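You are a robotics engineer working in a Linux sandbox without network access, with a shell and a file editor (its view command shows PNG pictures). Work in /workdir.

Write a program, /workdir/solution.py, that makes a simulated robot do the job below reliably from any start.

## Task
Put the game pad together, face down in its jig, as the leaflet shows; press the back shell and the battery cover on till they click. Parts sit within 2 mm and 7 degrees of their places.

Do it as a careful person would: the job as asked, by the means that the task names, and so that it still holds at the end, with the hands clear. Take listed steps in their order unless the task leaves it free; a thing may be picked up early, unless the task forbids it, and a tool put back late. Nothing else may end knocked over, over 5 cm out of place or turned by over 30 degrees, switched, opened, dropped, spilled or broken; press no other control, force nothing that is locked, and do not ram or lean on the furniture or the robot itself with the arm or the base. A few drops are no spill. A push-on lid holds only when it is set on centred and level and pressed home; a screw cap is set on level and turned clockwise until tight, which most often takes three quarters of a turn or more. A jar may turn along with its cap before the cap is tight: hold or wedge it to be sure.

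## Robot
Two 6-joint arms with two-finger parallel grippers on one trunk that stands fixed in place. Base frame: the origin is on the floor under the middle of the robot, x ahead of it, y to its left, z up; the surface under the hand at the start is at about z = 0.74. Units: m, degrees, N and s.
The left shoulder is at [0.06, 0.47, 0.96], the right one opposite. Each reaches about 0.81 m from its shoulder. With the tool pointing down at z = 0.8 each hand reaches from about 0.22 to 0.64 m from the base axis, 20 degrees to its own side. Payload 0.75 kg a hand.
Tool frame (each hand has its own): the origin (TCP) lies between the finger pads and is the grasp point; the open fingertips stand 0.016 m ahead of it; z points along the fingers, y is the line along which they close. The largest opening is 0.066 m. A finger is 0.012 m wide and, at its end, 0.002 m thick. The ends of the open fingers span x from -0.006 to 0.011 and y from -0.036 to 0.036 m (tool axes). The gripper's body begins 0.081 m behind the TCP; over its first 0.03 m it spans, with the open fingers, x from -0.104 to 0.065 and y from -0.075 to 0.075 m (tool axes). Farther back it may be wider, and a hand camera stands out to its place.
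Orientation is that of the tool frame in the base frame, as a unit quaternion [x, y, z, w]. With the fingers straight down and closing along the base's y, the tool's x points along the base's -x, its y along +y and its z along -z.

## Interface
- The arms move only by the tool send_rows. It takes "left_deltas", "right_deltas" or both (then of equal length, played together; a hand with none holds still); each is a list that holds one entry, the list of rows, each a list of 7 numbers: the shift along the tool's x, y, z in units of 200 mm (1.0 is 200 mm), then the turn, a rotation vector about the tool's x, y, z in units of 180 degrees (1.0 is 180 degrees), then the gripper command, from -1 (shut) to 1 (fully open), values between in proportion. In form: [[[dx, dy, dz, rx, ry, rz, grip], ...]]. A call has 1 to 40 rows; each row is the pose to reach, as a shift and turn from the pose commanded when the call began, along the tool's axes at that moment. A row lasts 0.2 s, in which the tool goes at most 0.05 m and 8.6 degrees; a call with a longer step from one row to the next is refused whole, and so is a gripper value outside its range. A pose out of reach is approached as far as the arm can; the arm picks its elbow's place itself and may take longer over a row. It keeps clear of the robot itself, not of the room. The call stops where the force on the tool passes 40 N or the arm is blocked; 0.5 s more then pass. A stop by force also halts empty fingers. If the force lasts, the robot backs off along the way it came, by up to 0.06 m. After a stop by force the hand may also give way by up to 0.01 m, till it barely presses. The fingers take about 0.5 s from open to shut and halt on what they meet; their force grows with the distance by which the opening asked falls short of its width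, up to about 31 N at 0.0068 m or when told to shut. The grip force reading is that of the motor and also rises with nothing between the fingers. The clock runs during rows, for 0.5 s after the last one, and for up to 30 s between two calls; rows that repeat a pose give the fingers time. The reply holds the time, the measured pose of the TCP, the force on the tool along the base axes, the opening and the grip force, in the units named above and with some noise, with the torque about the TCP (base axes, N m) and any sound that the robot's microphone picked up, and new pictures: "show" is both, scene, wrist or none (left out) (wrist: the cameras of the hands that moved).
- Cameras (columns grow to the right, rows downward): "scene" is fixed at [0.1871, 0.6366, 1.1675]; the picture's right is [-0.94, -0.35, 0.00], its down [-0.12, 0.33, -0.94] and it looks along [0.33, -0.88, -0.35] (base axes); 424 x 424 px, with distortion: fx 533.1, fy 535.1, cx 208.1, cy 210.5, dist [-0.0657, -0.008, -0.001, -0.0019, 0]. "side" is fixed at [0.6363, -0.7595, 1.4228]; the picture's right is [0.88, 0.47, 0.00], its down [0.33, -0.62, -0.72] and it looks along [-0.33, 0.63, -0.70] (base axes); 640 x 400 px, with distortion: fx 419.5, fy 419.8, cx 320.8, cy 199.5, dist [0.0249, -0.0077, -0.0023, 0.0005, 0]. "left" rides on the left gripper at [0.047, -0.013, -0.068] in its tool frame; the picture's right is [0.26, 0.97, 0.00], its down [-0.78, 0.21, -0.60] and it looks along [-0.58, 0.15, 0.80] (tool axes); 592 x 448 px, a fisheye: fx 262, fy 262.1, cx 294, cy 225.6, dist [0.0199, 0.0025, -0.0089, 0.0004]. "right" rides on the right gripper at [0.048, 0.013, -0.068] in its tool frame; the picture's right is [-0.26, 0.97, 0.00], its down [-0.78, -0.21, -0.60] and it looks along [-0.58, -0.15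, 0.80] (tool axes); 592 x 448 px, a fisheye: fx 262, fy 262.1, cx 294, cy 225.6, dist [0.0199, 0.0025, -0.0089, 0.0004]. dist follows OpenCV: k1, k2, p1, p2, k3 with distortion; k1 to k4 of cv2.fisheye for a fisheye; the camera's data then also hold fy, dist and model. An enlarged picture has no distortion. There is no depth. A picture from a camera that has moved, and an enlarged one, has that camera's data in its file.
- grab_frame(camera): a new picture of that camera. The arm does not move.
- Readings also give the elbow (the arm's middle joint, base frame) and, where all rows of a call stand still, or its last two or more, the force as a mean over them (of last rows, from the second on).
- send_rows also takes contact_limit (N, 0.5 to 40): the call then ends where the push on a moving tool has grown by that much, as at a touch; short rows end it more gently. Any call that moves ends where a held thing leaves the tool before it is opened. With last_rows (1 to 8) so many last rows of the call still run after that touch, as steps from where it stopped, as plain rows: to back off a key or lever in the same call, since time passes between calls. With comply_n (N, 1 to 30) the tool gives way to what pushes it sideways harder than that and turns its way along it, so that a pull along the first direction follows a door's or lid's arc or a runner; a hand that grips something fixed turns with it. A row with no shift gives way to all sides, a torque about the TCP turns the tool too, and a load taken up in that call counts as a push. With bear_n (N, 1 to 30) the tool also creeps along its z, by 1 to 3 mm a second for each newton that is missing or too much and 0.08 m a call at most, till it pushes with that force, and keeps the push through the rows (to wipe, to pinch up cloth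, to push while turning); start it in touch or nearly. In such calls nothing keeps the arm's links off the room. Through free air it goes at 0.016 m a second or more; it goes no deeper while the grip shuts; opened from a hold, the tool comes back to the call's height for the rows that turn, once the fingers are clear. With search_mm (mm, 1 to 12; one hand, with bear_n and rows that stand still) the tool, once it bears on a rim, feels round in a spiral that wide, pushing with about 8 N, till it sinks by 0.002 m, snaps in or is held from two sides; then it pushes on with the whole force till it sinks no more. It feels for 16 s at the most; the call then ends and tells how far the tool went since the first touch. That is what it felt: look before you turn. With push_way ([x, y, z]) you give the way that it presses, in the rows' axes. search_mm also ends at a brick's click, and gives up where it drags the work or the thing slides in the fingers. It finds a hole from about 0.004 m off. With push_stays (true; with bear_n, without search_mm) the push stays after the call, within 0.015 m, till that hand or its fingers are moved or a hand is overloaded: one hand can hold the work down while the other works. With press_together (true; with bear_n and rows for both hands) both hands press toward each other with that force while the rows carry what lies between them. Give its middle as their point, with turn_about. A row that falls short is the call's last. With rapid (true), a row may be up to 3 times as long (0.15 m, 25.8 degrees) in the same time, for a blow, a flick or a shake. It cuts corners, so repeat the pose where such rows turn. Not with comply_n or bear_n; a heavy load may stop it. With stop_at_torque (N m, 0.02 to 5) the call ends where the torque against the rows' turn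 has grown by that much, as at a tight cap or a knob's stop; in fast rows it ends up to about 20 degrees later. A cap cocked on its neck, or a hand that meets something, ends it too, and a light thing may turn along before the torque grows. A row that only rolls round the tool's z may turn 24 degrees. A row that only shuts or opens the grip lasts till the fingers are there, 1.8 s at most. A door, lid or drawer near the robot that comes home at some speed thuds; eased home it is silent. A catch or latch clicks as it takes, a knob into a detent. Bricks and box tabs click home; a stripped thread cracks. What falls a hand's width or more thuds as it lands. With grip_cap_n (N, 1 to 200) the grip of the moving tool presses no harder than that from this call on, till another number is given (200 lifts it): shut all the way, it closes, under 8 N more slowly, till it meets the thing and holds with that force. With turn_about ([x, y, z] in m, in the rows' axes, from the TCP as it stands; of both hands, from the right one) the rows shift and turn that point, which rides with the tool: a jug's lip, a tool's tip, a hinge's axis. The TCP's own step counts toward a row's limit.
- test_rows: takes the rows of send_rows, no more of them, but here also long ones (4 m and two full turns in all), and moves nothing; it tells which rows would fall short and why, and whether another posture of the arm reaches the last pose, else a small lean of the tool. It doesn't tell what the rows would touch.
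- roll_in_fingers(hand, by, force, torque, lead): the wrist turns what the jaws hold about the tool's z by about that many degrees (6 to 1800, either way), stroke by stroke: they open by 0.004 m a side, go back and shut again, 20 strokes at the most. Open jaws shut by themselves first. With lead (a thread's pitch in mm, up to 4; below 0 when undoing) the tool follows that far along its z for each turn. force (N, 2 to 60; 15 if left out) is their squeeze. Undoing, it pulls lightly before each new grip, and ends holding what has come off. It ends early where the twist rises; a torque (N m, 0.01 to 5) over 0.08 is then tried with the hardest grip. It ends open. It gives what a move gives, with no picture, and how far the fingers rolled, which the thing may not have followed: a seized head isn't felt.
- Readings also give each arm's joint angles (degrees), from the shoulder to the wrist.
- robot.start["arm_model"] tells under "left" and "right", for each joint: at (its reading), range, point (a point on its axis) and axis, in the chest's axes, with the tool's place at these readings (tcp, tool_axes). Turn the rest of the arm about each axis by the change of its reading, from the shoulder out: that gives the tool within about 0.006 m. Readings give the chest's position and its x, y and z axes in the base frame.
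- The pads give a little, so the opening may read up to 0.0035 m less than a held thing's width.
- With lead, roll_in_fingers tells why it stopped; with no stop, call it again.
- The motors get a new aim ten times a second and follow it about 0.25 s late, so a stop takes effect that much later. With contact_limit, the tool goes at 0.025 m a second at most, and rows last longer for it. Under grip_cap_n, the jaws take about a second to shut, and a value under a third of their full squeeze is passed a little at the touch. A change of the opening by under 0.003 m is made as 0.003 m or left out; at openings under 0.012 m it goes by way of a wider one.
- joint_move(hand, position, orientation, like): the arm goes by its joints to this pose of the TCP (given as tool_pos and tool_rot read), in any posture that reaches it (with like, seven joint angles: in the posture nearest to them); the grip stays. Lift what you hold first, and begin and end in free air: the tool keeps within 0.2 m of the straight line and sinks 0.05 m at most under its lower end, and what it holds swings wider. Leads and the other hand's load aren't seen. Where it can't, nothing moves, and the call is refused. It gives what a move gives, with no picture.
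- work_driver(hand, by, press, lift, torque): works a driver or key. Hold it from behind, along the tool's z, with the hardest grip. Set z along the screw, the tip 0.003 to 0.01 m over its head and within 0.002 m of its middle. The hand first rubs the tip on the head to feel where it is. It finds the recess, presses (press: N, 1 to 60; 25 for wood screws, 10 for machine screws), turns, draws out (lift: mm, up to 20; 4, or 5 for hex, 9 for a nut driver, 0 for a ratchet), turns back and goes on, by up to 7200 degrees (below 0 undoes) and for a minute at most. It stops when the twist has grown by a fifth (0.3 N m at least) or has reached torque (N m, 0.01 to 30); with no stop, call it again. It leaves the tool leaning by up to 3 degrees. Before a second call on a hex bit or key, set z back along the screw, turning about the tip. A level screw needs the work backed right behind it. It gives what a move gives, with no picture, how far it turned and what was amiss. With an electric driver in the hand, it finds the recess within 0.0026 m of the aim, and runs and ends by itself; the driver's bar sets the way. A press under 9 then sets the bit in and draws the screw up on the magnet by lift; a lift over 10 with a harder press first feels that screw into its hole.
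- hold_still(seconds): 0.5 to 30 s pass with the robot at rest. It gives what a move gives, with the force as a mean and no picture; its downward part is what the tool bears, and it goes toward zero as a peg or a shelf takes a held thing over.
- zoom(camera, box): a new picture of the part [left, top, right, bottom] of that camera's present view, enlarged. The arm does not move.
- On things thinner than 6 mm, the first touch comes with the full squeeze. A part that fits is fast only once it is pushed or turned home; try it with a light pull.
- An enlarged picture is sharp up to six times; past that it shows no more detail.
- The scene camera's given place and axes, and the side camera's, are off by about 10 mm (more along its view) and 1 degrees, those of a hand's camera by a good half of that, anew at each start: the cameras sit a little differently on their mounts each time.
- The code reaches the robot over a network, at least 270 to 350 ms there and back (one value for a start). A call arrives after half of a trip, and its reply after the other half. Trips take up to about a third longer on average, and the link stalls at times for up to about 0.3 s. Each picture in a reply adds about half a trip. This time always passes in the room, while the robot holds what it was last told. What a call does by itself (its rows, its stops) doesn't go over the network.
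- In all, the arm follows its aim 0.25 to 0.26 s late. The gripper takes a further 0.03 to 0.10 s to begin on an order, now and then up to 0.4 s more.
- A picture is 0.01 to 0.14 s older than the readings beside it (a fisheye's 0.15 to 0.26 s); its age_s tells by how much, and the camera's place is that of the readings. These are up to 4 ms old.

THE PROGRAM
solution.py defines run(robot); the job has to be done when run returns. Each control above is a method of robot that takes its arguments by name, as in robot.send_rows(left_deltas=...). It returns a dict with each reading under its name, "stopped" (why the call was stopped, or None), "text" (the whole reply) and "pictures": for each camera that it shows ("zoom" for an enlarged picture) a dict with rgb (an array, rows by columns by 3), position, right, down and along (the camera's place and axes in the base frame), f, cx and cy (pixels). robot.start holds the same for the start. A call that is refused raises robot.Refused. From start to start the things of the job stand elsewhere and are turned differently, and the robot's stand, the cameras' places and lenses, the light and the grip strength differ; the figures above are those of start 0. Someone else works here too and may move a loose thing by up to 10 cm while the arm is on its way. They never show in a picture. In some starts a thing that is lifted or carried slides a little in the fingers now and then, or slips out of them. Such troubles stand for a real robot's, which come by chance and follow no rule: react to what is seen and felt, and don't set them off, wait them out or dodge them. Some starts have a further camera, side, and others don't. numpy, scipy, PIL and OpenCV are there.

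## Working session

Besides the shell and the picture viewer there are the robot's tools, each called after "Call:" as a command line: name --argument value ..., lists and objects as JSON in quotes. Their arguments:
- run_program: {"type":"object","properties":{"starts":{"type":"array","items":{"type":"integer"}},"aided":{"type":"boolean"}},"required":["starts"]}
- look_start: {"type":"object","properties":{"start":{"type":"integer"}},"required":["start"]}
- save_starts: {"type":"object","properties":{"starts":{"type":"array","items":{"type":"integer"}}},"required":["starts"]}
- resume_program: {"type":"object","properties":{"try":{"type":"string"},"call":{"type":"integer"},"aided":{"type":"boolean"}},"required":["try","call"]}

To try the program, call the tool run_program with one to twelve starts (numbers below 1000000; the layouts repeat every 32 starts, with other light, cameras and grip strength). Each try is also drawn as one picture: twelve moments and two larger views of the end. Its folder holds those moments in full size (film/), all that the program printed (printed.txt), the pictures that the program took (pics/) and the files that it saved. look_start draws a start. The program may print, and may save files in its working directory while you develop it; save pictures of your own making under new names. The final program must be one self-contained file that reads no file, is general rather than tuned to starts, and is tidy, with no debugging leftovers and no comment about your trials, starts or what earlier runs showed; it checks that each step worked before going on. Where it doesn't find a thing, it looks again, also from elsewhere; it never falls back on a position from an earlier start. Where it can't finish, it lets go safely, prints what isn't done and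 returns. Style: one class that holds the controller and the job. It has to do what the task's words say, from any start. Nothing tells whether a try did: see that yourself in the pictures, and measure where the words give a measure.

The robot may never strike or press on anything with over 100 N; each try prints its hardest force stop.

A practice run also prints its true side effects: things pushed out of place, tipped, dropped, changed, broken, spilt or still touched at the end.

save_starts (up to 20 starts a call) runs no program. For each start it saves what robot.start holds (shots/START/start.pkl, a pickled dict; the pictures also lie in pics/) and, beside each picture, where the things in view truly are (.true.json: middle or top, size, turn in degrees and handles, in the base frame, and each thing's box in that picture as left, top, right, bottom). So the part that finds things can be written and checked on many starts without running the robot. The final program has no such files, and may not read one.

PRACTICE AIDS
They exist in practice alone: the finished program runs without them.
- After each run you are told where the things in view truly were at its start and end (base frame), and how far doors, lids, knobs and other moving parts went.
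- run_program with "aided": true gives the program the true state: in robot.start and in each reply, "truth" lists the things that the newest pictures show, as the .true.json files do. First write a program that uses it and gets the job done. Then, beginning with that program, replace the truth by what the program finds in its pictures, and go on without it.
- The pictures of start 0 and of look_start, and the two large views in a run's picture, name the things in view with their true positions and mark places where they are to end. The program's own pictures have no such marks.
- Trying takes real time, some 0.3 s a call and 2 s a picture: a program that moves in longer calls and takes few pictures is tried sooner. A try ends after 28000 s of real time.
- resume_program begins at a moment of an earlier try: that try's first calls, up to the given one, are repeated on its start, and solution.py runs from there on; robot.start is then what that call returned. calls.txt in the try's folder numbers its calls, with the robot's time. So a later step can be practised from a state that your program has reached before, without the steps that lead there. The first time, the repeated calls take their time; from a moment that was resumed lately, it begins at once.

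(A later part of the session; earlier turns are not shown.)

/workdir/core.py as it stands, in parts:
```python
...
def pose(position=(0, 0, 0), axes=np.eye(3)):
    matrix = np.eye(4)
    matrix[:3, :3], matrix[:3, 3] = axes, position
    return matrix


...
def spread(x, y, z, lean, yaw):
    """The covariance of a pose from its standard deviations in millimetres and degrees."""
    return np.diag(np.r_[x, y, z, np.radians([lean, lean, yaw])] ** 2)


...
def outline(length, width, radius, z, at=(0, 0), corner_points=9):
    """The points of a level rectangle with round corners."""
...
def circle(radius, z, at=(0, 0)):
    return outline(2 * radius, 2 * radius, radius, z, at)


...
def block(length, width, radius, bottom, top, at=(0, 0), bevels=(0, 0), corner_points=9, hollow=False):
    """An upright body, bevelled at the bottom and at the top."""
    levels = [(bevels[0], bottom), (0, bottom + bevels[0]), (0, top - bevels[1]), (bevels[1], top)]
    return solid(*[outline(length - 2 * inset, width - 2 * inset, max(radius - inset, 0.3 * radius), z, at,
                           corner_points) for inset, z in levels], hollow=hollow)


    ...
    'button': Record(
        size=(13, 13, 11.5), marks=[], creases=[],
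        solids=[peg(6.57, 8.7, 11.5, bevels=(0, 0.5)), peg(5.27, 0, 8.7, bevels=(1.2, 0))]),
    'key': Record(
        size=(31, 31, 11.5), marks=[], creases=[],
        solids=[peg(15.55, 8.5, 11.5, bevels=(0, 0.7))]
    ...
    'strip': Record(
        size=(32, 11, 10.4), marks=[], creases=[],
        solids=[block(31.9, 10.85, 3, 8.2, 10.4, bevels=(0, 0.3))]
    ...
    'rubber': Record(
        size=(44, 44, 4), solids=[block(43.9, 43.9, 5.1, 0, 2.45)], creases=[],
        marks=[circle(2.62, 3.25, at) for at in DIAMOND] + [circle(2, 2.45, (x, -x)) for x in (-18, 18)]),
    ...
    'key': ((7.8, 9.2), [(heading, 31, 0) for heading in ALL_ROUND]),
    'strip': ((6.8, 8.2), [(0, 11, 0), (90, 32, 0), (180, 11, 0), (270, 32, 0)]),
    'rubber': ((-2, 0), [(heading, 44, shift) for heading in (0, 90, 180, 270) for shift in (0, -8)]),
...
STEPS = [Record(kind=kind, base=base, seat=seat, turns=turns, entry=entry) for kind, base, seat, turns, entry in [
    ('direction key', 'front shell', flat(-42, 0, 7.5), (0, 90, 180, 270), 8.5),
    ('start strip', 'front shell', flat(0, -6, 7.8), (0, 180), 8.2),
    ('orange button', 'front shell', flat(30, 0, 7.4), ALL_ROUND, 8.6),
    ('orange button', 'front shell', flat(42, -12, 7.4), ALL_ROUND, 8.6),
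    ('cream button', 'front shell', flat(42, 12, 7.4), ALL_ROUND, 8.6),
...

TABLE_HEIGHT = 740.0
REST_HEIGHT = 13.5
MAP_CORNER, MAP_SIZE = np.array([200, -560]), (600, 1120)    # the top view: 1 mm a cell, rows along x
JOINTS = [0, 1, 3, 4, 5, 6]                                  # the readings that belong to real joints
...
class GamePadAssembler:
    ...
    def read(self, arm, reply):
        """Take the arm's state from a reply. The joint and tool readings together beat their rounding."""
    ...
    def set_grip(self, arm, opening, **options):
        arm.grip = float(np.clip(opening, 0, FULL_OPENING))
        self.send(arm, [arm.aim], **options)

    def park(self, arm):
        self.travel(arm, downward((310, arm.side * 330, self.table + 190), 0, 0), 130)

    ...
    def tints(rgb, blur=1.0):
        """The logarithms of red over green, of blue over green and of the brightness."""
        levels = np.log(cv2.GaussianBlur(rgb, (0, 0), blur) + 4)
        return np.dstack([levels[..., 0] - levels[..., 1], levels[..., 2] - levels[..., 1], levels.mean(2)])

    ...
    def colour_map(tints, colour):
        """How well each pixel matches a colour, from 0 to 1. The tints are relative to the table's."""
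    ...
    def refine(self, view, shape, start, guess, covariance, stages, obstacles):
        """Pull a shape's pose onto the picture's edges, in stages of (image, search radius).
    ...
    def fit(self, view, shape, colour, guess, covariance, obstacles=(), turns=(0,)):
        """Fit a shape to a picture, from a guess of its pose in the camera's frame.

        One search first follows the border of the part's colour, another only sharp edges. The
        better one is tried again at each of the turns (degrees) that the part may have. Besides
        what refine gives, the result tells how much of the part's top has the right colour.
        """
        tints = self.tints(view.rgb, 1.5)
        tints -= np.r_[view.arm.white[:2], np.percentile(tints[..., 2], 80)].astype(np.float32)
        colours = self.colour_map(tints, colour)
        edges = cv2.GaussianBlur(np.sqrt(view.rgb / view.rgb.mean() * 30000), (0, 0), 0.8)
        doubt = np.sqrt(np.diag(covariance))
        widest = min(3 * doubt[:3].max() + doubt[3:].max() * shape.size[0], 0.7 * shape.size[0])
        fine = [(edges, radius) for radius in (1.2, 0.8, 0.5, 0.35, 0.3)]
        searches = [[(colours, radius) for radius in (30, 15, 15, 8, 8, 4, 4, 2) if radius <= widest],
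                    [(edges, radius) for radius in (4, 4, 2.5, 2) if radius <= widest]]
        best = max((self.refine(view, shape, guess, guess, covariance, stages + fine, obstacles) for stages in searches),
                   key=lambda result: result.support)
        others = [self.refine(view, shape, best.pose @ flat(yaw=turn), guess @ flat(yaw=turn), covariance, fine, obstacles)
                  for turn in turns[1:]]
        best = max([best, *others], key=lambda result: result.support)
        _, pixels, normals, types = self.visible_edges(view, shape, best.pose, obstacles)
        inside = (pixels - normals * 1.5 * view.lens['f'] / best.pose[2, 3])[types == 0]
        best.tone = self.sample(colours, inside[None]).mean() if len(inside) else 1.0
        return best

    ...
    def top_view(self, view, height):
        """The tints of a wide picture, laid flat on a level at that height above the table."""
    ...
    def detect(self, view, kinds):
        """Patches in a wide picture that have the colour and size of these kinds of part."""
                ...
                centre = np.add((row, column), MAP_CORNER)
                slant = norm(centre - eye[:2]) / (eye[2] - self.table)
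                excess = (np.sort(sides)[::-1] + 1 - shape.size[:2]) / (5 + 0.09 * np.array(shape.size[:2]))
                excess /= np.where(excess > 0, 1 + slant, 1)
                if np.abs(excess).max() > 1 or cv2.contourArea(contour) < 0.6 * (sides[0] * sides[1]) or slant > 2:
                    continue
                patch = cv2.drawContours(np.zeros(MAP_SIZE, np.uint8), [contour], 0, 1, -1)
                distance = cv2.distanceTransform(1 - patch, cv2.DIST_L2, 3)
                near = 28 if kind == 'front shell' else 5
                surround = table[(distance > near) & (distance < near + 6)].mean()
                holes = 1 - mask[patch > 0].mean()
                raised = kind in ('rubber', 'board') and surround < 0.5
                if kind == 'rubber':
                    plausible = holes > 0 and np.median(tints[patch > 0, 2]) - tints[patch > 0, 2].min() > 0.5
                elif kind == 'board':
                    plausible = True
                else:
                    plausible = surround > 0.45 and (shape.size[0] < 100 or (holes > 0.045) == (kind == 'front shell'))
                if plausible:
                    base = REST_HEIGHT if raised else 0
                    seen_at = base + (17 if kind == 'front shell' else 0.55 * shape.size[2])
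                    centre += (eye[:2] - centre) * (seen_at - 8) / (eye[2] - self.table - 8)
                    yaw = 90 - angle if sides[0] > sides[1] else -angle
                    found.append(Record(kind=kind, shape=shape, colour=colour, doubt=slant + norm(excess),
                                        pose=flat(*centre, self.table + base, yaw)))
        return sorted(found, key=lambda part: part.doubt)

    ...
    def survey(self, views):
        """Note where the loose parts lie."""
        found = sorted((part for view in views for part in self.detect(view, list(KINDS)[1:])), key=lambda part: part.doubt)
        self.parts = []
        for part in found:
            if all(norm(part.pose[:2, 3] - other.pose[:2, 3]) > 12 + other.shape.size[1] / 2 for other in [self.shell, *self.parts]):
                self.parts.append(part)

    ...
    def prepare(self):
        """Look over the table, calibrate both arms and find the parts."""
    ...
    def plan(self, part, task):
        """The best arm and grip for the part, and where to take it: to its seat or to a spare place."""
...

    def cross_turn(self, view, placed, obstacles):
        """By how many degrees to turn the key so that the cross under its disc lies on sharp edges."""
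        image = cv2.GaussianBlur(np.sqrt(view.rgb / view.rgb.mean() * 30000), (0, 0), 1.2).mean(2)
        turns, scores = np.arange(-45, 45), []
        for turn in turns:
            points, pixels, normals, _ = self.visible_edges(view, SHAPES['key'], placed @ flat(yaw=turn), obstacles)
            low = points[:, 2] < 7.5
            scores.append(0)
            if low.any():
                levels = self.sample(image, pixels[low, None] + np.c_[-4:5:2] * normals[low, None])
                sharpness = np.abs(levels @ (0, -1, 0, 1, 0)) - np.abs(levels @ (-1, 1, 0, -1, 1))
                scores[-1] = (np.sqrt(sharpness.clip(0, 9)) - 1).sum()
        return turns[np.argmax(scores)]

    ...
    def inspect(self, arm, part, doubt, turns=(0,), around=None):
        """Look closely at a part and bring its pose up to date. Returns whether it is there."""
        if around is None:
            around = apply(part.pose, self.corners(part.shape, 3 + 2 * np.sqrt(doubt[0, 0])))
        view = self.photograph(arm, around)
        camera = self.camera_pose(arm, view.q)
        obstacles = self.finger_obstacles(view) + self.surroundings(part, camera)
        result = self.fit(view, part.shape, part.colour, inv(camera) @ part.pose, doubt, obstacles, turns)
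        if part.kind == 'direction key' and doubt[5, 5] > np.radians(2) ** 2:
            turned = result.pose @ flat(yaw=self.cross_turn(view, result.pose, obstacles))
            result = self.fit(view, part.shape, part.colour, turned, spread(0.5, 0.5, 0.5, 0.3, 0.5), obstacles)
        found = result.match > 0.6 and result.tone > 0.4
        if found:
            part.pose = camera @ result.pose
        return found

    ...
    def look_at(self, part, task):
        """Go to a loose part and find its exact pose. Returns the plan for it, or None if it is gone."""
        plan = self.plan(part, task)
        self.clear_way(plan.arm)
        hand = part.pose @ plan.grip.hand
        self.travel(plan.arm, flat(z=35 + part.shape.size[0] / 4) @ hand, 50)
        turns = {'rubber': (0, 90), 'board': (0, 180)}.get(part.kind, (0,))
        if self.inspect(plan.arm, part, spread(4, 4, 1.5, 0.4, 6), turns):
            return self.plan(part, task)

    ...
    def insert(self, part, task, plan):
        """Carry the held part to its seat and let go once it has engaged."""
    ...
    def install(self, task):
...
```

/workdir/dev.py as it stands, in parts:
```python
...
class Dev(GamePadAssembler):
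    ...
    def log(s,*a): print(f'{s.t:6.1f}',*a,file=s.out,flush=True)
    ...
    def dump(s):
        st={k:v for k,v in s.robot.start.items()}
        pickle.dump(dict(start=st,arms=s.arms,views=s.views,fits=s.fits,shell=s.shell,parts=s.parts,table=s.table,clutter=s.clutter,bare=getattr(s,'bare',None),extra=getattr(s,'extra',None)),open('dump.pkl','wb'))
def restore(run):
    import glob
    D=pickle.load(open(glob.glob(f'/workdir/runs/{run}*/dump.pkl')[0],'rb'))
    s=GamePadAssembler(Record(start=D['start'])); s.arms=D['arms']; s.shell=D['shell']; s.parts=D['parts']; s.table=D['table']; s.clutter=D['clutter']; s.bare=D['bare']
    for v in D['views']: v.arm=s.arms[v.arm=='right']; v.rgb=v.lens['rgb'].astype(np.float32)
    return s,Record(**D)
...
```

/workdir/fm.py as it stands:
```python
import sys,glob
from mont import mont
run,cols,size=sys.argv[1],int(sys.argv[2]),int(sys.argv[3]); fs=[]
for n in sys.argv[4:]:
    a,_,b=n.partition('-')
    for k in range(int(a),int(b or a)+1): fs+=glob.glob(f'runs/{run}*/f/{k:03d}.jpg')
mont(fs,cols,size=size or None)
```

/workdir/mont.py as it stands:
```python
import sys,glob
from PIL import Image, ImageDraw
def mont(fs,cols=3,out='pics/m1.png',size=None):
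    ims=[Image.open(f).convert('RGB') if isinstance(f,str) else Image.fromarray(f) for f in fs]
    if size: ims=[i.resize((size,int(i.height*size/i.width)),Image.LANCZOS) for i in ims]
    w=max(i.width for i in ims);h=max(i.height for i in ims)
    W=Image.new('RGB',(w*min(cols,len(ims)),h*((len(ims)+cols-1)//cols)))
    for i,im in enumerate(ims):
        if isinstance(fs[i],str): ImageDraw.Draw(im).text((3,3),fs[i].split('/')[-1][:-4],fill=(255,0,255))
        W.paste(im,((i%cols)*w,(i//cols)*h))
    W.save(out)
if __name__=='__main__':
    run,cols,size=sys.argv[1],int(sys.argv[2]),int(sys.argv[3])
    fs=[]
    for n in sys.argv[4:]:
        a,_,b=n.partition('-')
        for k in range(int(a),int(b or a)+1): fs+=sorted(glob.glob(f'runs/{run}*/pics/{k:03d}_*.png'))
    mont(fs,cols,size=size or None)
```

View /workdir/pics/m1.png

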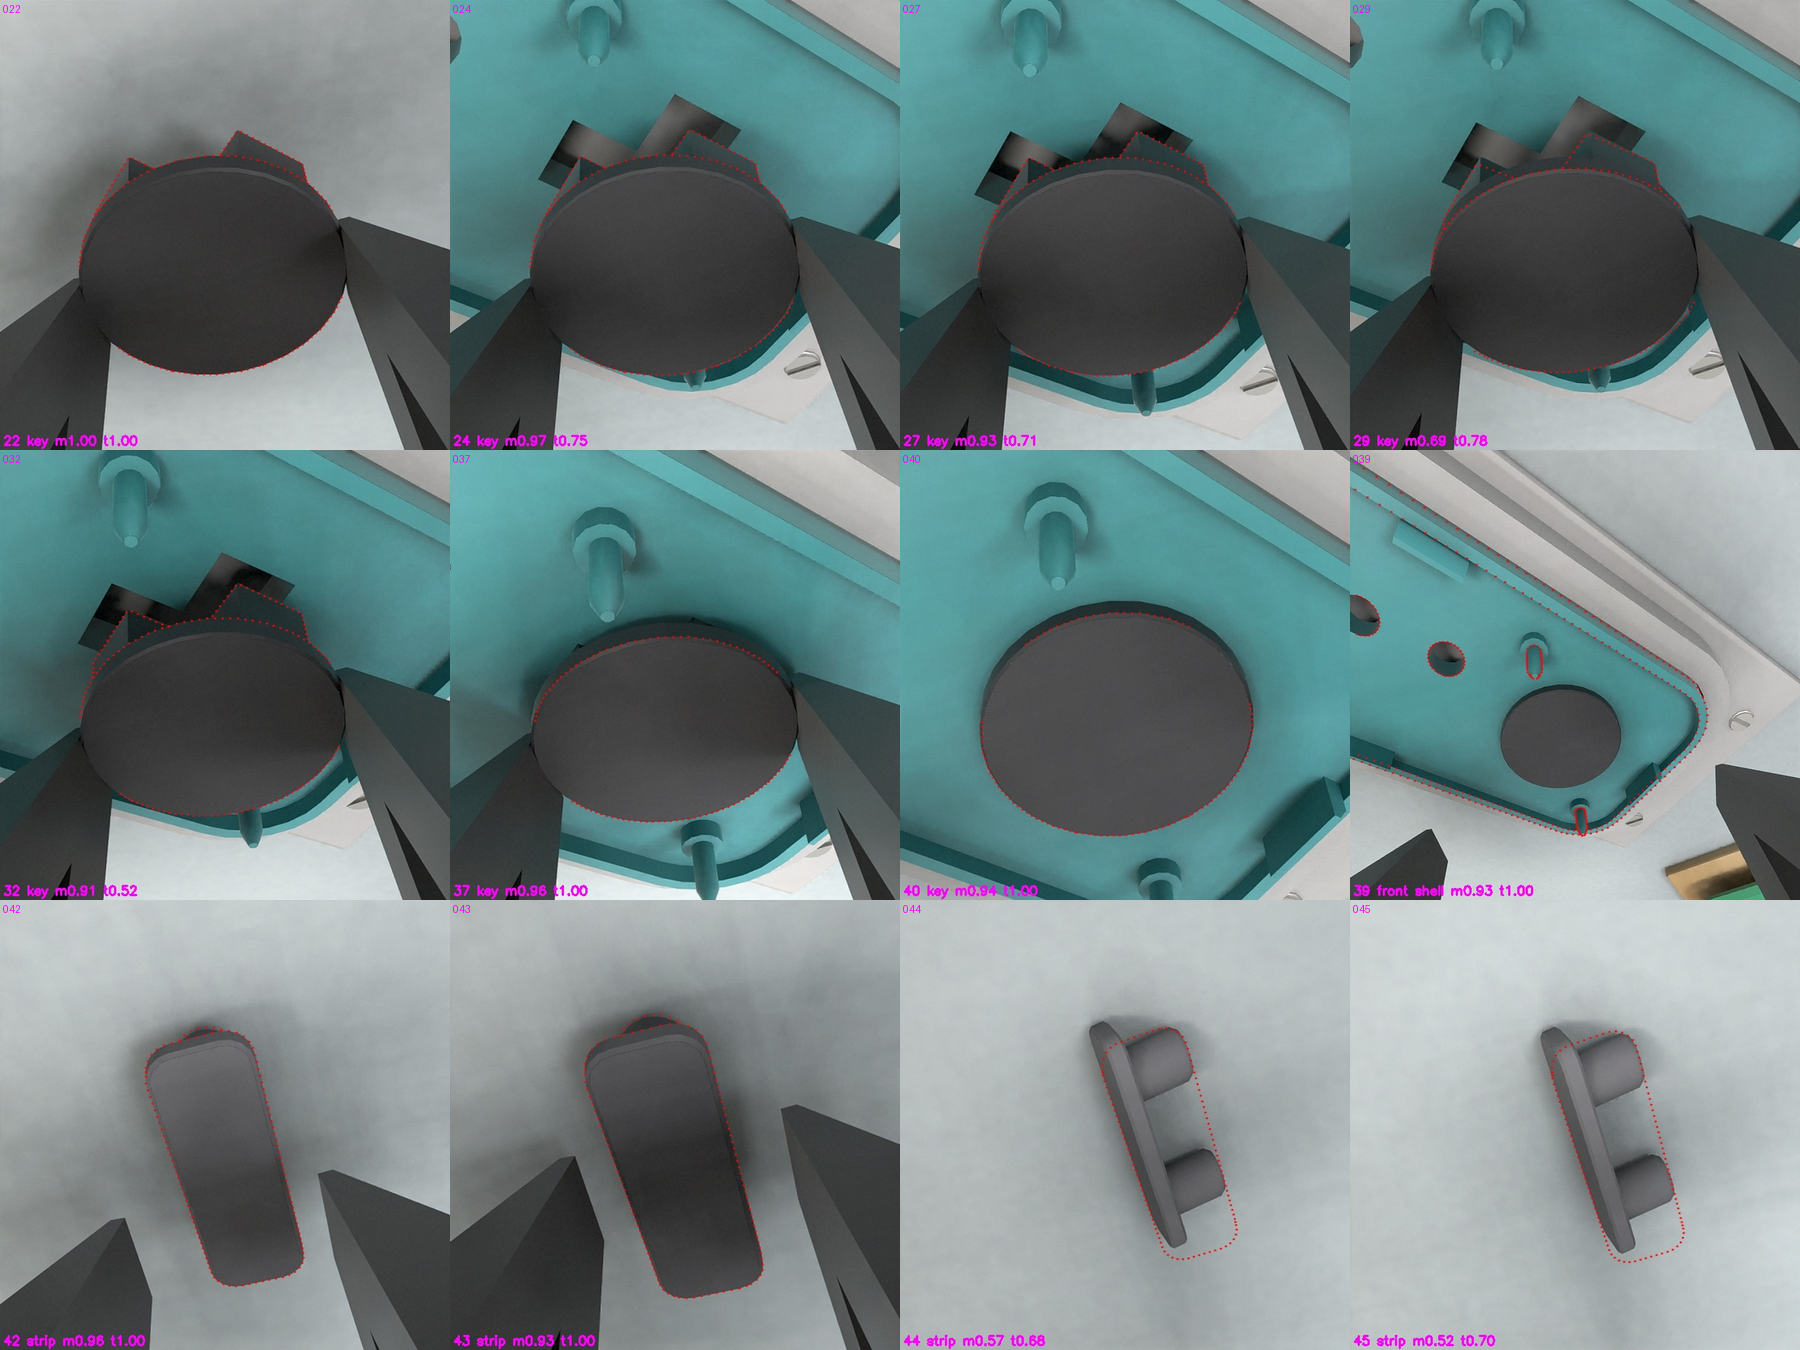

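```bash
cd /workdir && python - <<'E'
s=open('core.py').read()
s=s.replace("size=(13, 13, 11.5), marks=[], creases=[],","size=(13, 13, 11.5), marks=[], creases=[circle(6.57, 11)],")
s=s.replace("size=(31, 31, 11.5), marks=[], creases=[],","size=(31, 31, 11.5), marks=[], creases=[circle(15.55, 10.8)],")
s=s.replace("size=(32, 11, 10.4), marks=[], creases=[],","size=(32, 11, 10.4), marks=[], creases=[outline(31.9, 10.85, 3, 10.1)],")
s=s.replace("solids=[block(43.9, 43.9, 5.1, 0, 2.45)], creases=[],","solids=[block(43.9, 43.9, 5.1, 0, 2.45)], creases=[outline(43.9, 43.9, 5.1, 2.45)],")
s=s.replace("[(0, 11, 0), (90, 32, 0), (180, 11, 0), (270, 32, 0)]","[(90, 32, 0), (270, 32, 0)]")
s=s.replace('''                    [(edges, radius) for radius in (4, 4, 2.5, 2) if radius <= widest]]
        best = max((self.refine(view, shape, guess, guess, covariance, stages + fine, obstacles) for stages in searches),
                   key=lambda result: result.support)''','''                    [(edges, radius) for radius in (4, 4, 2.5, 2) if radius <= widest]]
        best = max((self.refine(view, shape, guess, guess, covariance, stages, obstacles)
                    for stages in [searches[0] + fine, searches[1] + fine, fine[1:]]), key=lambda result: result.support)''')
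s=s.replace("def cross_turn(self, view, placed, obstacles):","def cross_turn(self, view, placed, obstacles, doubt):")
s=s.replace("        return turns[np.argmax(scores)]","        return turns[np.argmax(scores - np.minimum(np.radians(turns) ** 2 / doubt / 2, 8))]")
s=s.replace("self.cross_turn(view, result.pose, obstacles))","self.cross_turn(view, result.pose, obstacles, doubt[5, 5]))")
s=s.replace("if self.inspect(plan.arm, part, spread(4, 4, 1.5, 0.4, 6), turns):","if self.inspect(plan.arm, part, spread(4, 4, 1.5, 0.4, 45 if part.kind == 'direction key' else 6), turns):")
open('core.py','w').write(s)
E
cat > solution.py <<'E'
import sys
sys.path.insert(0,'/workdir')
from dev import *
def run(robot):
    s=Dev(robot)
    try:
        s.prepare()
        for task in STEPS[1:6]:
            s.log('=====',task.kind)
            try: s.install(task)
            except RuntimeError as e:
                print(e)
                for a in s.arms: s.set_grip(a,66); s.park(a)
                s.parts.remove(next(p for p in s.parts if p.kind==task.kind)) if 0 else None
    finally: s.dump()
E
cat > lg.sh <<'E'
sed -n '/=====/,$p' runs/$1*/log.txt | grep -vE "${2:-  mv|fit[0-9]|SET_GRIP [1-9]}" | cut -c1-${3:-150}
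E
```

```text
(no output)
```

Call:
run_program --starts '[0]'

```text
start 0: the program crashed; ended at 70 s after 36 calls; force stops 0; side effects: none; picture: runs/016_start0/film.png
truly, at the start (base frame, m): orange pad button middle [0.443, -0.268, 0.746], turned 130.0 degrees; cream pad button middle [0.396, -0.19, 0.746], turned 77.0 degrees; cream pad button middle [0.342, -0.079, 0.746], turned -178.0 degrees; orange pad button middle [0.392, -0.101, 0.746], turned 5.0 degrees; direction key middle [0.445, -0.337, 0.746], turned -120.0 degrees; start key strip middle [0.298, 0.009, 0.745], turned 23.0 degrees; contact rubber middle [0.492, 0.122, 0.756], turned -117.0 degrees; contact rubber middle [0.457, 0.054, 0.756], turned -117.0 degrees; pad circuit board middle [0.529, 0.06, 0.758], turned -117.0 degrees; battery pack middle [0.362, -0.416, 0.744], turned 24.0 degrees; back shell middle [0.558, -0.349, 0.749], turned 78.0 degrees; battery cover middle [0.345, -0.277, 0.746], turned -60.0 degrees; front shell middle [0.475, -0.15, 0.759], turned -90.0 degrees; ribbed rest middle [0.502, 0.074, 0.747], turned -117.0 degrees; alcohol bottle middle [0.375, -0.532, 0.783], turned -80.0 degrees; polish bottle middle [0.3, -0.532, 0.776], turned -95.0 degrees
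truly, at the end (base frame, m): orange pad button middle [0.443, -0.268, 0.746], turned 130.0 degrees; cream pad button middle [0.396, -0.19, 0.746], turned 77.0 degrees; cream pad button middle [0.342, -0.079, 0.746], turned -178.0 degrees; orange pad button middle [0.392, -0.101, 0.746], turned 5.0 degrees; direction key middle [0.445, -0.337, 0.746], turned -120.0 degrees; start key strip middle [0.298, 0.009, 0.745], turned 23.0 degrees; contact rubber middle [0.492, 0.122, 0.756], turned -117.0 degrees; contact rubber middle [0.457, 0.054, 0.756], turned -117.0 degrees; pad circuit board middle [0.529, 0.06, 0.758], turned -117.0 degrees; battery pack middle [0.362, -0.416, 0.744], turned 24.0 degrees; back shell middle [0.558, -0.349, 0.749], turned 78.0 degrees; battery cover middle [0.345, -0.277, 0.746], turned -60.0 degrees; yellow lead middle [0.372, 0.331, 0.743]; yellow plug middle [0.49, 0.363, 0.746], turned -90.0 degrees; yellow plug middle [0.484, 0.297, 0.746], turned -90.0 degrees; alcohol bottle middle [0.375, -0.532, 0.783], turned -80.0 degrees
Traceback (most recent call last):
  File "solution.py", line 7, in run
    s.prepare()
    ~~~~~~~~~^^
  File "/workdir/core.py", line 767, in prepare
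    raise RuntimeError('the front shell is not to be seen')
RuntimeError: the front shell is not to be seen
```

```bash
cd /workdir && sh lg.sh 016
```

```text
(no output)
```

```bash
cd /workdir && cat > t6.py <<'E'
from dev import *
from mont import mont
s,D=restore(sys.argv[1]); ims=[]
for v in D.views[:8]:
    t=s.top_view(v,8); m=s.colour_map(t,'teal'); tb=s.colour_map(t,'table')
    im=(np.dstack([m,tb*.5,s.colour_map(t,'green')])*255).astype(np.uint8)[100:500,200:700]; ims.append(im)
    print(v.n,v.arm.name,v.arm.white,[(p.kind,p.pose[:2,3].round(),round(p.doubt,2)) for p in s.detect(v,['front shell','back shell'])])
mont(ims,4,size=450)
E
python t6.py 016
```

```text
0 left [-0.08  0.01  5.34] []
1 left [-0.08  0.01  5.34] [('back shell', array([ 499., -162.]), np.float64(1.79))]
2 left [-0.08  0.01  5.34] []
3 left [-0.08  0.01  5.34] []
4 right [-0.04  0.    5.27] [('back shell', array([ 541., -356.]), np.float64(2.31))]
5 right [-0.04  0.    5.27] [('back shell', array([ 548., -348.]), np.float64(1.86))]
6 right [-0.04  0.    5.27] [('back shell', array([ 562., -354.]), np.float64(1.52))]
7 right [-0.04  0.    5.27] [('back shell', array([ 562., -362.]), np.float64(2.0))]
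```

View /workdir/pics/m1.png

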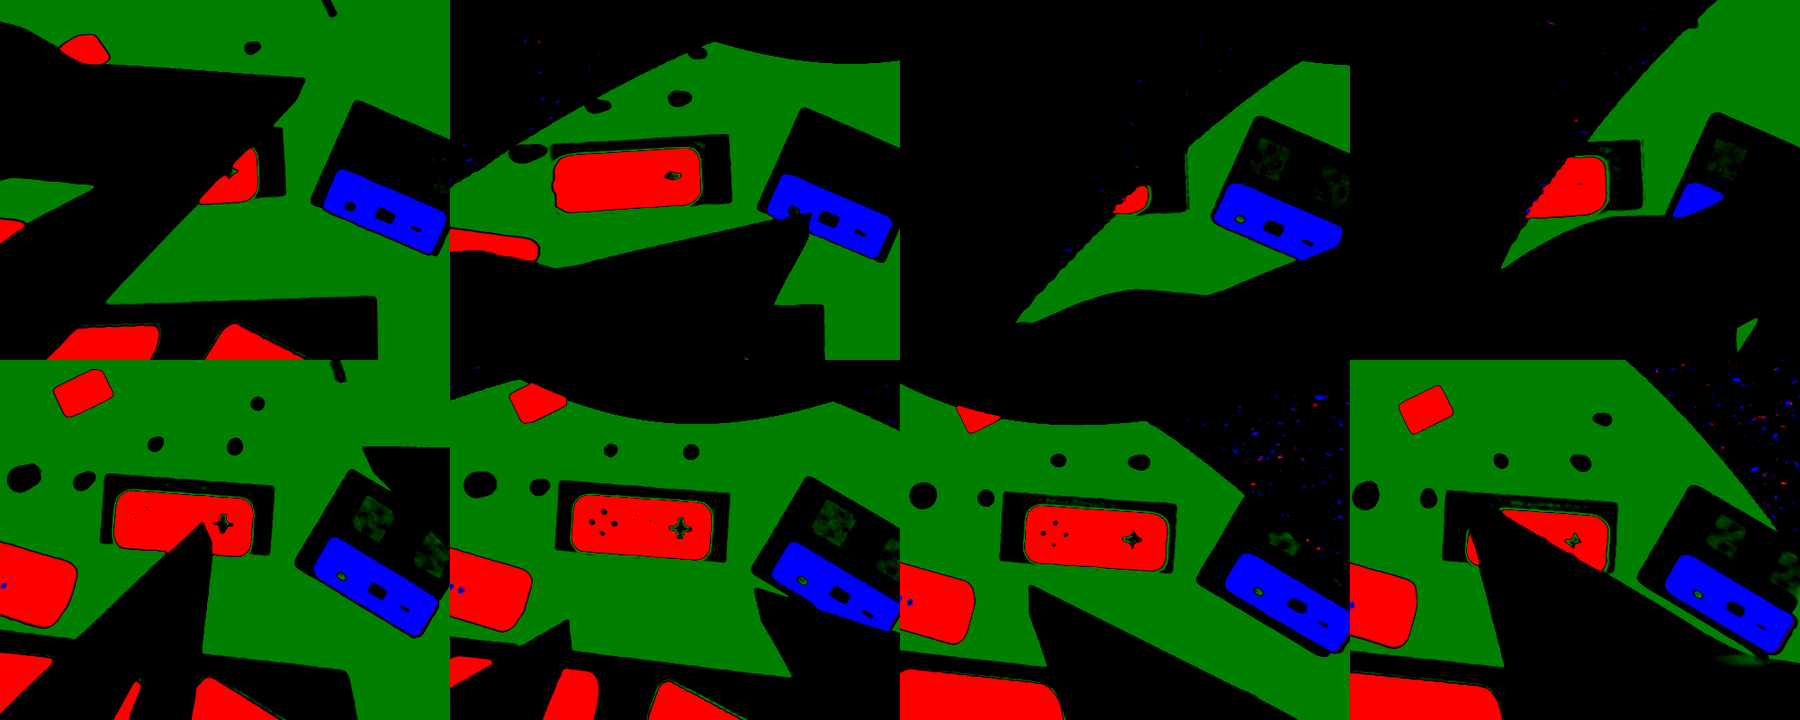

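```bash
cd /workdir && python - <<'E'
s=open('core.py').read()
s=s.replace("""                holes = 1 - mask[patch > 0].mean()
""","""                light = tints[cv2.erode(patch, np.ones((9, 9))) > 0, 2] if shape.size[0] > 40 else np.zeros(1)
                holes = np.mean(light < np.median(light) - 0.55)
                if DBG and shape.size[0]>40: print('   ',kind,centre.round(),round(surround,2),round(holes,3),round(slant,2))
""").replace("plausible = holes > 0 and np.median(tints[patch > 0, 2]) - tints[patch > 0, 2].min() > 0.5","plausible = holes > 0.004")
s=s.replace("(holes > 0.045)","(holes > 0.012)").replace("TABLE_HEIGHT = 740.0\n","DBG=0\nTABLE_HEIGHT = 740.0\n")
open('core.py','w').write(s)
E
cat > t6.py <<'E'
from dev import *
core.DBG=1
for run in sys.argv[1:]:
    s,D=restore(run)
    for v in D.views[:8]: s.detect(v,['front shell','rubber'])
    print()
E
python t6.py 016 014_start2
```

```text
    rubber [492. 126.] 0.0 0.029 0.76
    rubber [463.  57.] 0.0 0.034 0.63
    front shell [ 500. -164.] 0.84 0.095 1.29
    rubber [498. 122.] 0.0 0.042 0.48
    rubber [467.  51.] 0.0 0.041 0.47
    rubber [508. 121.] 0.0 0.036 0.82
    rubber [477.  50.] 0.0 0.032 1.02
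    rubber [477.  57.] 0.0 0.028 1.11
    front shell [ 543. -358.] 0.73 0.145 1.45
    front shell [ 482. -157.] 0.85 0.068 0.77
    rubber [520. 125.] 0.16 0.029 1.17
    rubber [477.  54.] 0.0 0.037 0.86
    front shell [ 717. -231.] 0.11 0.0 1.44
    front shell [ 549. -350.] 0.73 0.084 1.14
    front shell [ 485. -147.] 1.0 0.029 0.44
    rubber [524. 139.] 0.29 0.038 1.24
    rubber [481.  66.] 0.04 0.051 0.9
    front shell [ 563. -354.] 0.71 0.027 0.75
    front shell [ 498. -143.] 0.93 0.091 0.73
    front shell [ 564. -363.] 0.79 0.097 1.06
    rubber [541. 126.] 0.18 0.029 1.86
    rubber [495.  58.] 0.02 0.04 1.54

    rubber [478. 143.] 0.0 0.012 0.7
    rubber [460. 228.] 0.0 0.01 0.8
    front shell [478. -51.] 0.88 0.059 0.84
    rubber [476. 145.] 0.0 0.032 0.39
    rubber [467. 223.] 0.0 0.026 0.49
    rubber [474. 141.] 0.0 0.027 0.68
    rubber [465. 218.] 0.0 0.028 0.43
    front shell [478. -44.] 0.36 0.052 1.42
    front shell [483. -42.] 0.86 0.033 0.73
    front shell [ 406. -242.] 1.0 0.0 0.78
    front shell [480. -41.] 0.99 0.035 0.54
    front shell [ 405. -243.] 0.77 0.0 0.5
    rubber [ 500. -538.] 0.0 0.0 1.75
    rubber [478. 153.] 0.0 0.0 1.2
    front shell [ 724. -192.] 0.15 0.0 1.39
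    front shell [478. -34.] 0.73 0.071 1.05
    front shell [ 731. -194.] 0.15 0.0 1.7
    front shell [482. -33.] 0.72 0.07 1.17
    front shell [ 406. -242.] 0.91 0.0 0.42
```

```bash
cd /workdir && python - <<'E'
s=open('core.py').read()
a=s.index("                near = 28 if kind == 'front shell' else 5"); b=s.index("                if plausible:")
s=s[:a]+'''                surround, beyond = (table[(distance > near) & (distance < near + 6)].mean() for near in (4, 28))
                raised = kind in ('rubber', 'board') and surround < 0.5
                if kind == 'rubber':
                    light = tints[cv2.erode(patch, np.ones((9, 9))) > 0, 2]
                    plausible = np.median(light) - light.min() > 0.5
                elif kind.endswith('shell'):
                    pierced = (norm(np.argwhere(patch > mask) - (row, column), axis=1) > 25).sum() > 25
                    if DBG: print('   ',kind,centre.round(),round(surround,2),round(beyond,2),(norm(np.argwhere(patch > mask) - (row, column), axis=1) > 25).sum(),round(slant,2))
                    plausible = pierced and beyond > 0.45 and surround < 0.65 if kind == 'front shell' else surround > 0.45 and not pierced
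                else:
                    plausible = kind == 'board' or surround > 0.45
'''+s[b:]
open('core.py','w').write(s)
E
python t6.py 016 014_start2; python - <<'E'
import sys; sys.path.insert(0,'/workdir')
from dev import *
for run in ('016','014_start2'):
    s,D=restore(run)
    if s.shell is None: s.shell=sorted((p for v in D.views[:8] for p in s.detect(v,['front shell'])),key=lambda p:p.doubt)[0]
    s.survey(D.views[:8]); print([(p.kind,*p.pose[:2,3].round().astype(int).tolist(),round(float(p.doubt),1)) for p in s.parts])
E
```

```text
    front shell [ 500. -164.] 0.49 0.84 137 1.29
    front shell [ 543. -358.] 1.0 0.73 0 1.45
    front shell [ 482. -157.] 0.23 0.85 231 0.77
    front shell [ 717. -231.] 0.0 0.11 0 1.44
    front shell [ 549. -350.] 1.0 0.73 0 1.14
    front shell [ 485. -147.] 0.35 1.0 415 0.44
    front shell [ 563. -354.] 0.91 0.71 0 0.75
    front shell [ 498. -143.] 0.38 0.93 274 0.73
    front shell [ 564. -363.] 1.0 0.79 0 1.06

    front shell [478. -51.] 0.41 0.88 231 0.84
    front shell [478. -44.] 0.38 0.36 69 1.42
    front shell [483. -42.] 0.4 0.86 221 0.73
    front shell [ 406. -242.] 1.0 1.0 0 0.78
    front shell [480. -41.] 0.36 0.99 342 0.54
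    front shell [ 405. -243.] 0.98 0.77 0 0.5
    front shell [ 724. -192.] 0.01 0.15 0 1.39
    front shell [478. -34.] 0.48 0.73 115 1.05
    front shell [ 731. -194.] 0.0 0.15 0 1.7
    front shell [482. -33.] 0.47 0.72 69 1.17
    front shell [ 406. -242.] 0.94 0.91 0 0.42

[('orange button', 402, -92, 0.2), ('direction key', 450, -335, 0.3), ('cream button', 348, -74, 0.3), ('cream button', 411, -183, 0.4), ('start strip', 305, 4, 0.5), ('orange button', 454, -265, 0.6), ('rubber', 494, 122, 0.7), ('cover', 355, -276, 0.7), ('rubber', 464, 54, 0.7), ('cream button', 393, -188, 0.9), ('battery', 362, -407, 0.9), ('board', 534, 64, 1.1), ('back shell', 562, -354, 1.5), ('orange button', 434, -268, 1.6), ('cream button', 419, -200, 2.3), ('start strip', 454, 550, 2.5), ('start strip', 629, -471, 2.5), ('rubber', 534, 113, 2.6)]
[('orange button', 399, -106, 0.3), ('direction key', 343, -74, 0.5), ('cream button', 395, 31, 0.6), ('orange button', 360, -11, 0.6), ('rubber', 473, 145, 0.6), ('battery', 360, 128, 0.6), ('rubber', 463, 221, 0.7), ('back shell', 405, -242, 0.9), ('board', 527, 189, 1.1), ('cream button', 290, -117, 1.5), ('cover', 591, -318, 1.6), ('start strip', 599, 81, 1.8)]
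```

```bash
cd /workdir && sed -i '/if DBG/d; /^DBG=0/d' core.py
```

```text
(no output)
```

Call:
run_program --starts '[0]'

```text
start 0: the program ran to its end; ended at 413 s after 210 calls; force stops 0; side effects: none; picture: runs/017_start0/film.png
truly, at the start (base frame, m): orange pad button middle [0.443, -0.268, 0.746], turned 130.0 degrees; cream pad button middle [0.396, -0.19, 0.746], turned 77.0 degrees; cream pad button middle [0.342, -0.079, 0.746], turned -178.0 degrees; orange pad button middle [0.392, -0.101, 0.746], turned 5.0 degrees; direction key middle [0.445, -0.337, 0.746], turned -120.0 degrees; start key strip middle [0.298, 0.009, 0.745], turned 23.0 degrees; contact rubber middle [0.492, 0.122, 0.756], turned -117.0 degrees; contact rubber middle [0.457, 0.054, 0.756], turned -117.0 degrees; pad circuit board middle [0.529, 0.06, 0.758], turned -117.0 degrees; battery pack middle [0.362, -0.416, 0.744], turned 24.0 degrees; back shell middle [0.558, -0.349, 0.749], turned 78.0 degrees; battery cover middle [0.345, -0.277, 0.746], turned -60.0 degrees; front shell middle [0.475, -0.15, 0.759], turned -90.0 degrees; ribbed rest middle [0.502, 0.074, 0.747], turned -117.0 degrees; alcohol bottle middle [0.375, -0.532, 0.783], turned -80.0 degrees; polish bottle middle [0.3, -0.532, 0.776], turned -95.0 degrees
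truly, at the end (base frame, m): orange pad button middle [0.463, -0.192, 0.753], turned 175.0 degrees; cream pad button middle [0.475, -0.204, 0.753], turned 107.0 degrees; cream pad button middle [0.487, -0.192, 0.754], turned 104.0 degrees; orange pad button middle [0.475, -0.18, 0.753], turned -83.0 degrees; direction key middle [0.445, -0.337, 0.746], turned -120.0 degrees; start key strip middle [0.467, -0.15, 0.761], turned -91.0 degrees; contact rubber middle [0.492, 0.122, 0.756], turned -117.0 degrees; contact rubber middle [0.457, 0.054, 0.756], turned -117.0 degrees; pad circuit board middle [0.529, 0.06, 0.758], turned -117.0 degrees; battery pack middle [0.362, -0.416, 0.744], turned 24.0 degrees; back shell middle [0.558, -0.349, 0.749], turned 78.0 degrees; battery cover middle [0.345, -0.277, 0.746], turned -60.0 degrees; front shell middle [0.475, -0.15, 0.759], turned -90.0 degrees; yellow lead middle [0.372, 0.331, 0.743]; leaflet middle [0.727, -0.169, 0.873], turned -92.0 degrees; yellow plug middle [0.484, 0.297, 0.746], turned -90.0 degrees
the start strip is not in its place
```

```bash
cd /workdir && sh lg.sh 017
```

```text
 126.8 ===== start strip
 126.8 PLAN start strip [297.8 8.9 740.7 y21.8 t0.0] right c2.0 w32 l6.8 tilt10 off [0. 1.] turn 0 0.0s
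 141.9 SEARCH start strip [310.4 -43.7 740.7 y24.0 t0.0]
 141.9 PLAN start strip [310.4 -43.7 740.7 y24.0 t0.0] right c2.1 w32 l6.8 tilt10 off [0. 1.] turn 0 0.1s
 145.5 PLAN start strip [311.4 -44.8 735.1 y24.3 t0.2] right c2.1 w32 l6.8 tilt10 off [0. 1.] turn 0 0.0s
 163.2 SET_GRIP 0 -> 31.2 12.1
 165.6 STILL_HOLDS True 31.2 in grip [ 0.96 -0.11 -0.08  0.44 -1.63  0.77] [-105.5 -165.4 4.4 y115.2 t1.7]
 165.6 PICK_UP True
 173.5 STILL_HOLDS False 31.2 in grip [ 0.96 -0.11 -0.08  0.44 -1.63  0.77] [0.8 -7.9 24.7 y0.1 t0.1]
 173.5 INSERT False
 183.3 ===== orange button
 183.3 PLAN orange button [391.6 -100.8 740.7 y-45.0 t0.0] right c1.4 w13 l8 tilt10 off [0. 1.] turn 315 0.5s
 188.2 PLAN orange button [392.0 -101.9 740.8 y-46.7 t0.3] right c1.4 w13 l8 tilt10 off [0. 1.] turn 315 0.5s
 208.2 SET_GRIP 0 -> 12.0 11.1
 210.7 STILL_HOLDS True 12.0 in grip [ 0.13  1.35 -0.35  0.1  -0.56 -1.12] [-49.3 -81.5 16.1 y42.2 t0.8]
 210.7 PICK_UP True
 217.3 STILL_HOLDS True 12.0 in grip [ 0.08  1.15 -0.12  0.03 -0.52 -2.37] [30.5 -0.5 21.3 y-46.1 t0.3]
 247.6 STILL_HOLDS True 12.0 in grip [ 0.07  1.02 -0.03 -0.01 -0.6  -1.95] [30.3 -0.3 9.4 y-44.4 t0.0]
 255.1 INSERT True
 255.1 MISFIT orange button [ 0.28 -0.14  0.18  0.15 -0.16 -0.08]
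 255.1 ===== orange button
 255.1 PLAN orange button [442.7 -267.1 740.7 y45.0 t0.0] right c1.0 w13 l8 tilt10 off [ 1. -0.] turn 180 0.4s
 261.9 PLAN orange button [442.5 -267.7 741.4 y44.6 t0.3] right c1.0 w13 l8 tilt10 off [ 1. -0.] turn 180 0.7s
 278.9 SET_GRIP 0 -> 12.0 10.1
 281.3 STILL_HOLDS True 12.0 in grip [-0.6  -0.08 -0.67 -1.12  0.06 -0.03] [116.9 -31.6 14.4 y135.3 t1.0]
 281.3 PICK_UP True
 286.0 STILL_HOLDS True 12.0 in grip [-0.73  0.02 -0.52 -0.8   0.12  0.72] [42.0 -13.3 23.1 y-179.2 t0.5]
 301.3 STILL_HOLDS True 12.0 in grip [-0.74 -0.06 -0.5  -1.1   0.01  1.01] [42.4 -12.4 9.6 y-179.8 t0.4]
 308.7 INSERT True
 308.7 MISFIT orange button [-0.45  0.41  0.27  0.02 -0.21 -0.01]
 308.7 ===== cream button
 308.7 PLAN cream button [341.3 -80.0 740.7 y-45.0 t0.0] right c1.0 w13 l8 tilt10 off [-0.  1.] turn 315 0.7s
 314.1 PLAN cream button [341.8 -80.1 740.5 y-44.1 t0.1] right c1.0 w13 l8 tilt10 off [-0.  1.] turn 315 0.7s
 331.1 SET_GRIP 0 -> 12.0 11.4
 333.5 STILL_HOLDS True 12.0 in grip [ 0.07  1.53 -0.85 -2.35 -2.85  0.07] [-71.9 -131.7 15.6 y46.4 t3.4]
 333.5 PICK_UP True
 340.2 STILL_HOLDS True 12.0 in grip [ 0.13  1.29 -0.54 -2.42 -3.14  0.88] [41.8 12.0 24.2 y-44.1 t0.4]
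 351.9 STILL_HOLDS True 12.0 in grip [ 0.02  1.42 -0.67 -2.3  -2.75  0.37] [42.2 12.8 10.8 y-45.7 t0.4]
 359.0 INSERT True
 359.0 MISFIT cream button [-0.14 -0.17  1.71  4.51  4.41  0.07]
 359.0 ===== cream button
 359.0 PLAN cream button [395.3 -188.0 740.7 y45.0 t0.0] right c2.1 w13 l8 tilt15 off [2. 0.] turn 165 0.5s
 366.0 PLAN cream button [395.5 -190.5 741.0 y44.4 t0.2] right c2.1 w13 l8 tilt15 off [2. 0.] turn 165 0.5s
 382.8 SET_GRIP 0 -> 12.0 10.3
 385.3 STILL_HOLDS True 12.0 in grip [-0.46 -0.11 -0.82 -0.05  0.03  0.36] [38.9 -78.0 16.3 y135.1 t0.9]
 385.3 PICK_UP True
 389.3 STILL_HOLDS True 12.0 in grip [-0.65 -0.1  -0.74  0.01  0.25 -0.06] [55.1 -2.4 21.2 y164.7 t0.6]
 404.8 STILL_HOLDS True 12.0 in grip [-0.49 -0.1  -0.84  0.09 -0.04  0.24] [53.5 -0.8 10.9 y165.2 t0.6]
 412.1 INSERT True
 412.1 MISFIT cream button [-0.46  0.26  0.33  0.32 -0.19 -0.12]
```

```bash
cd /workdir && grep -n "fit" runs/017_start0/log.txt | sed -n '15,62p' | cut -c1-110; python fm.py 017 4 450 16-22 27 28 30 47 49
```

```text
60: 138.1 fit14 v24 strip m0.19 t0.00 d [ 0.21 -0.18  0.03] [ 0.03 -0.    1.58]
66: 145.5 fit15 v26 strip m0.78 t0.99 d [ 0.5  -1.36 -5.66] [-0.17 -0.16  0.32]
70: 149.6 fit16 v27 strip m0.83 t0.86 d [ 0.12  1.57 -2.87] [ 0.52  0.14 -0.01]
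77: 161.2 fit17 v28 strip m0.74 t0.82 d [ 0.04 -0.16  0.06] [ 0.31 -0.   -0.08]
80: 165.6 fit18 v29 strip m0.70 t0.71 d [-0.88  0.91  1.35] [ 0.52 -1.32  0.87]
84: 173.5 fit19 v30 strip m0.79 t0.34 d [-0.1   0.32  0.01] [ 0.29 -0.89 -0.51]
94: 188.2 fit20 v31 button m0.99 t1.00 d [ 1.02 -0.52  0.05] [ 0.29  0.06 -1.69]
98: 194.5 fit21 v32 button m0.98 t1.00 d [-0.14 -0.   -0.2 ] [ 0.04 -0.06 -0.09]
105: 206.0 fit22 v33 button m0.99 t1.00 d [0.17 0.21 0.14] [ 0.02 -0.01 -0.13]
108: 210.7 fit23 v34 button m0.99 t1.00 d [-0.54  0.07  0.02] [ 0.16 -0.21 -0.9 ]
112: 217.3 fit24 v35 button m0.99 t1.00 d [0.86 0.46 0.23] [-0.   -0.18 -1.26]
114: 217.3 fit25 v36 front shell m0.97 t1.00 d [0.07 0.56 0.31] [ 0.06 -0.02 -0.04]
130: 247.6 fit26 v37 button m0.95 t1.00 d [0.54 0.55 0.41] [ 0.04 -0.22  0.45]
136: 255.1 fit27 v38 front shell m0.97 t1.00 d [-0.12 -0.03  0.  ] [ 0.08 -0.02  0.03]
137: 255.1 fit28 v39 button m0.99 t1.00 d [ 0.28 -0.14  0.18] [ 0.15 -0.16 -0.08]
142: 261.9 fit29 v40 button m0.98 t1.00 d [-0.57 -0.34  0.65] [-0.1  -0.24 -0.43]
146: 268.5 fit30 v41 button m0.98 t1.00 d [0.57 0.5  0.05] [ 0.15 -0.11  0.32]
151: 276.7 fit31 v42 button m0.98 t1.00 d [-0.46 -0.66 -0.46] [-0.09  0.01  0.01]
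154: 281.3 fit32 v43 button m0.98 t1.00 d [ 0.21 -0.04 -0.06] [-1.12 -0.28  0.19]
158: 286.0 fit33 v44 button m1.00 t1.00 d [0.55 1.07 0.21] [ 0.45 -0.13  0.76]
160: 286.0 fit34 v45 front shell m0.97 t1.00 d [ 0.05 -0.19 -0.3 ] [-0.05  0.02 -0.04]
168: 301.3 fit35 v46 button m1.00 t1.00 d [0.68 0.89 0.48] [-0.22 -0.28  0.32]
174: 308.7 fit36 v47 front shell m0.96 t1.00 d [ 0.14 -0.05  0.03] [-0.02 -0.01 -0.  ]
175: 308.7 fit37 v48 button m0.99 t1.00 d [-0.45  0.41  0.27] [ 0.02 -0.21 -0.01]
180: 314.1 fit38 v49 button m0.91 t1.00 d [ 0.48  0.26 -0.21] [0.13 0.06 0.86]
184: 320.7 fit39 v50 button m0.97 t1.00 d [0.25 0.1  0.25] [0.17 0.03 0.15]
189: 329.1 fit40 v51 button m0.98 t1.00 d [ 0.1   0.08 -0.36] [0.03 0.   0.02]
192: 333.5 fit41 v52 button m1.00 t1.00 d [-0.87  1.33 -0.04] [-2.33 -2.55 -0.13]
196: 340.2 fit42 v53 button m0.98 t1.00 d [0.36 0.2  0.6 ] [ 0.01 -0.43  0.8 ]
198: 340.2 fit43 v54 front shell m0.92 t0.99 d [-0.19  0.35  0.01] [ 0.09 -0.02  0.01]
204: 351.9 fit44 v55 button m1.00 t1.00 d [0.62 0.68 0.1 ] [ 0.19  0.15 -0.54]
210: 359.0 fit45 v56 front shell m0.92 t1.00 d [-0.   -0.07  0.22] [ 0.   -0.02  0.02]
211: 359.0 fit46 v57 button m0.99 t1.00 d [-0.14 -0.17  1.71] [4.51 4.41 0.07]
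216: 366.0 fit47 v58 button m0.94 t1.00 d [-1.6  -1.87  0.25] [ 0.02 -0.24 -0.59]
220: 372.3 fit48 v59 button m0.98 t1.00 d [-0.13 -0.32 -0.01] [-0.07 -0.09  0.03]
225: 380.7 fit49 v60 button m0.97 t1.00 d [ 0.16  0.03 -0.03] [-0.03  0.03 -0.07]
228: 385.3 fit50 v61 button m0.98 t1.00 d [ 0.3   0.53 -0.23] [ 0.15 -0.23  0.38]
232: 389.3 fit51 v62 button m1.00 t0.83 d [-0.06  0.93  0.39] [ 0.24  0.1  -0.43]
234: 389.3 fit52 v63 front shell m0.86 t1.00 d [ 0.31  0.07 -0.18] [-0.14 -0.02  0.04]
242: 404.8 fit53 v64 button m1.00 t0.74 d [0.41 1.06 0.21] [ 0.22 -0.4   0.27]
248: 412.1 fit54 v65 front shell m0.88 t1.00 d [-0.27 -0.23  0.34] [-0.04 -0.06 -0.07]
249: 412.1 fit55 v66 button m1.00 t1.00 d [-0.46  0.26  0.33] [ 0.32 -0.19 -0.12]
```

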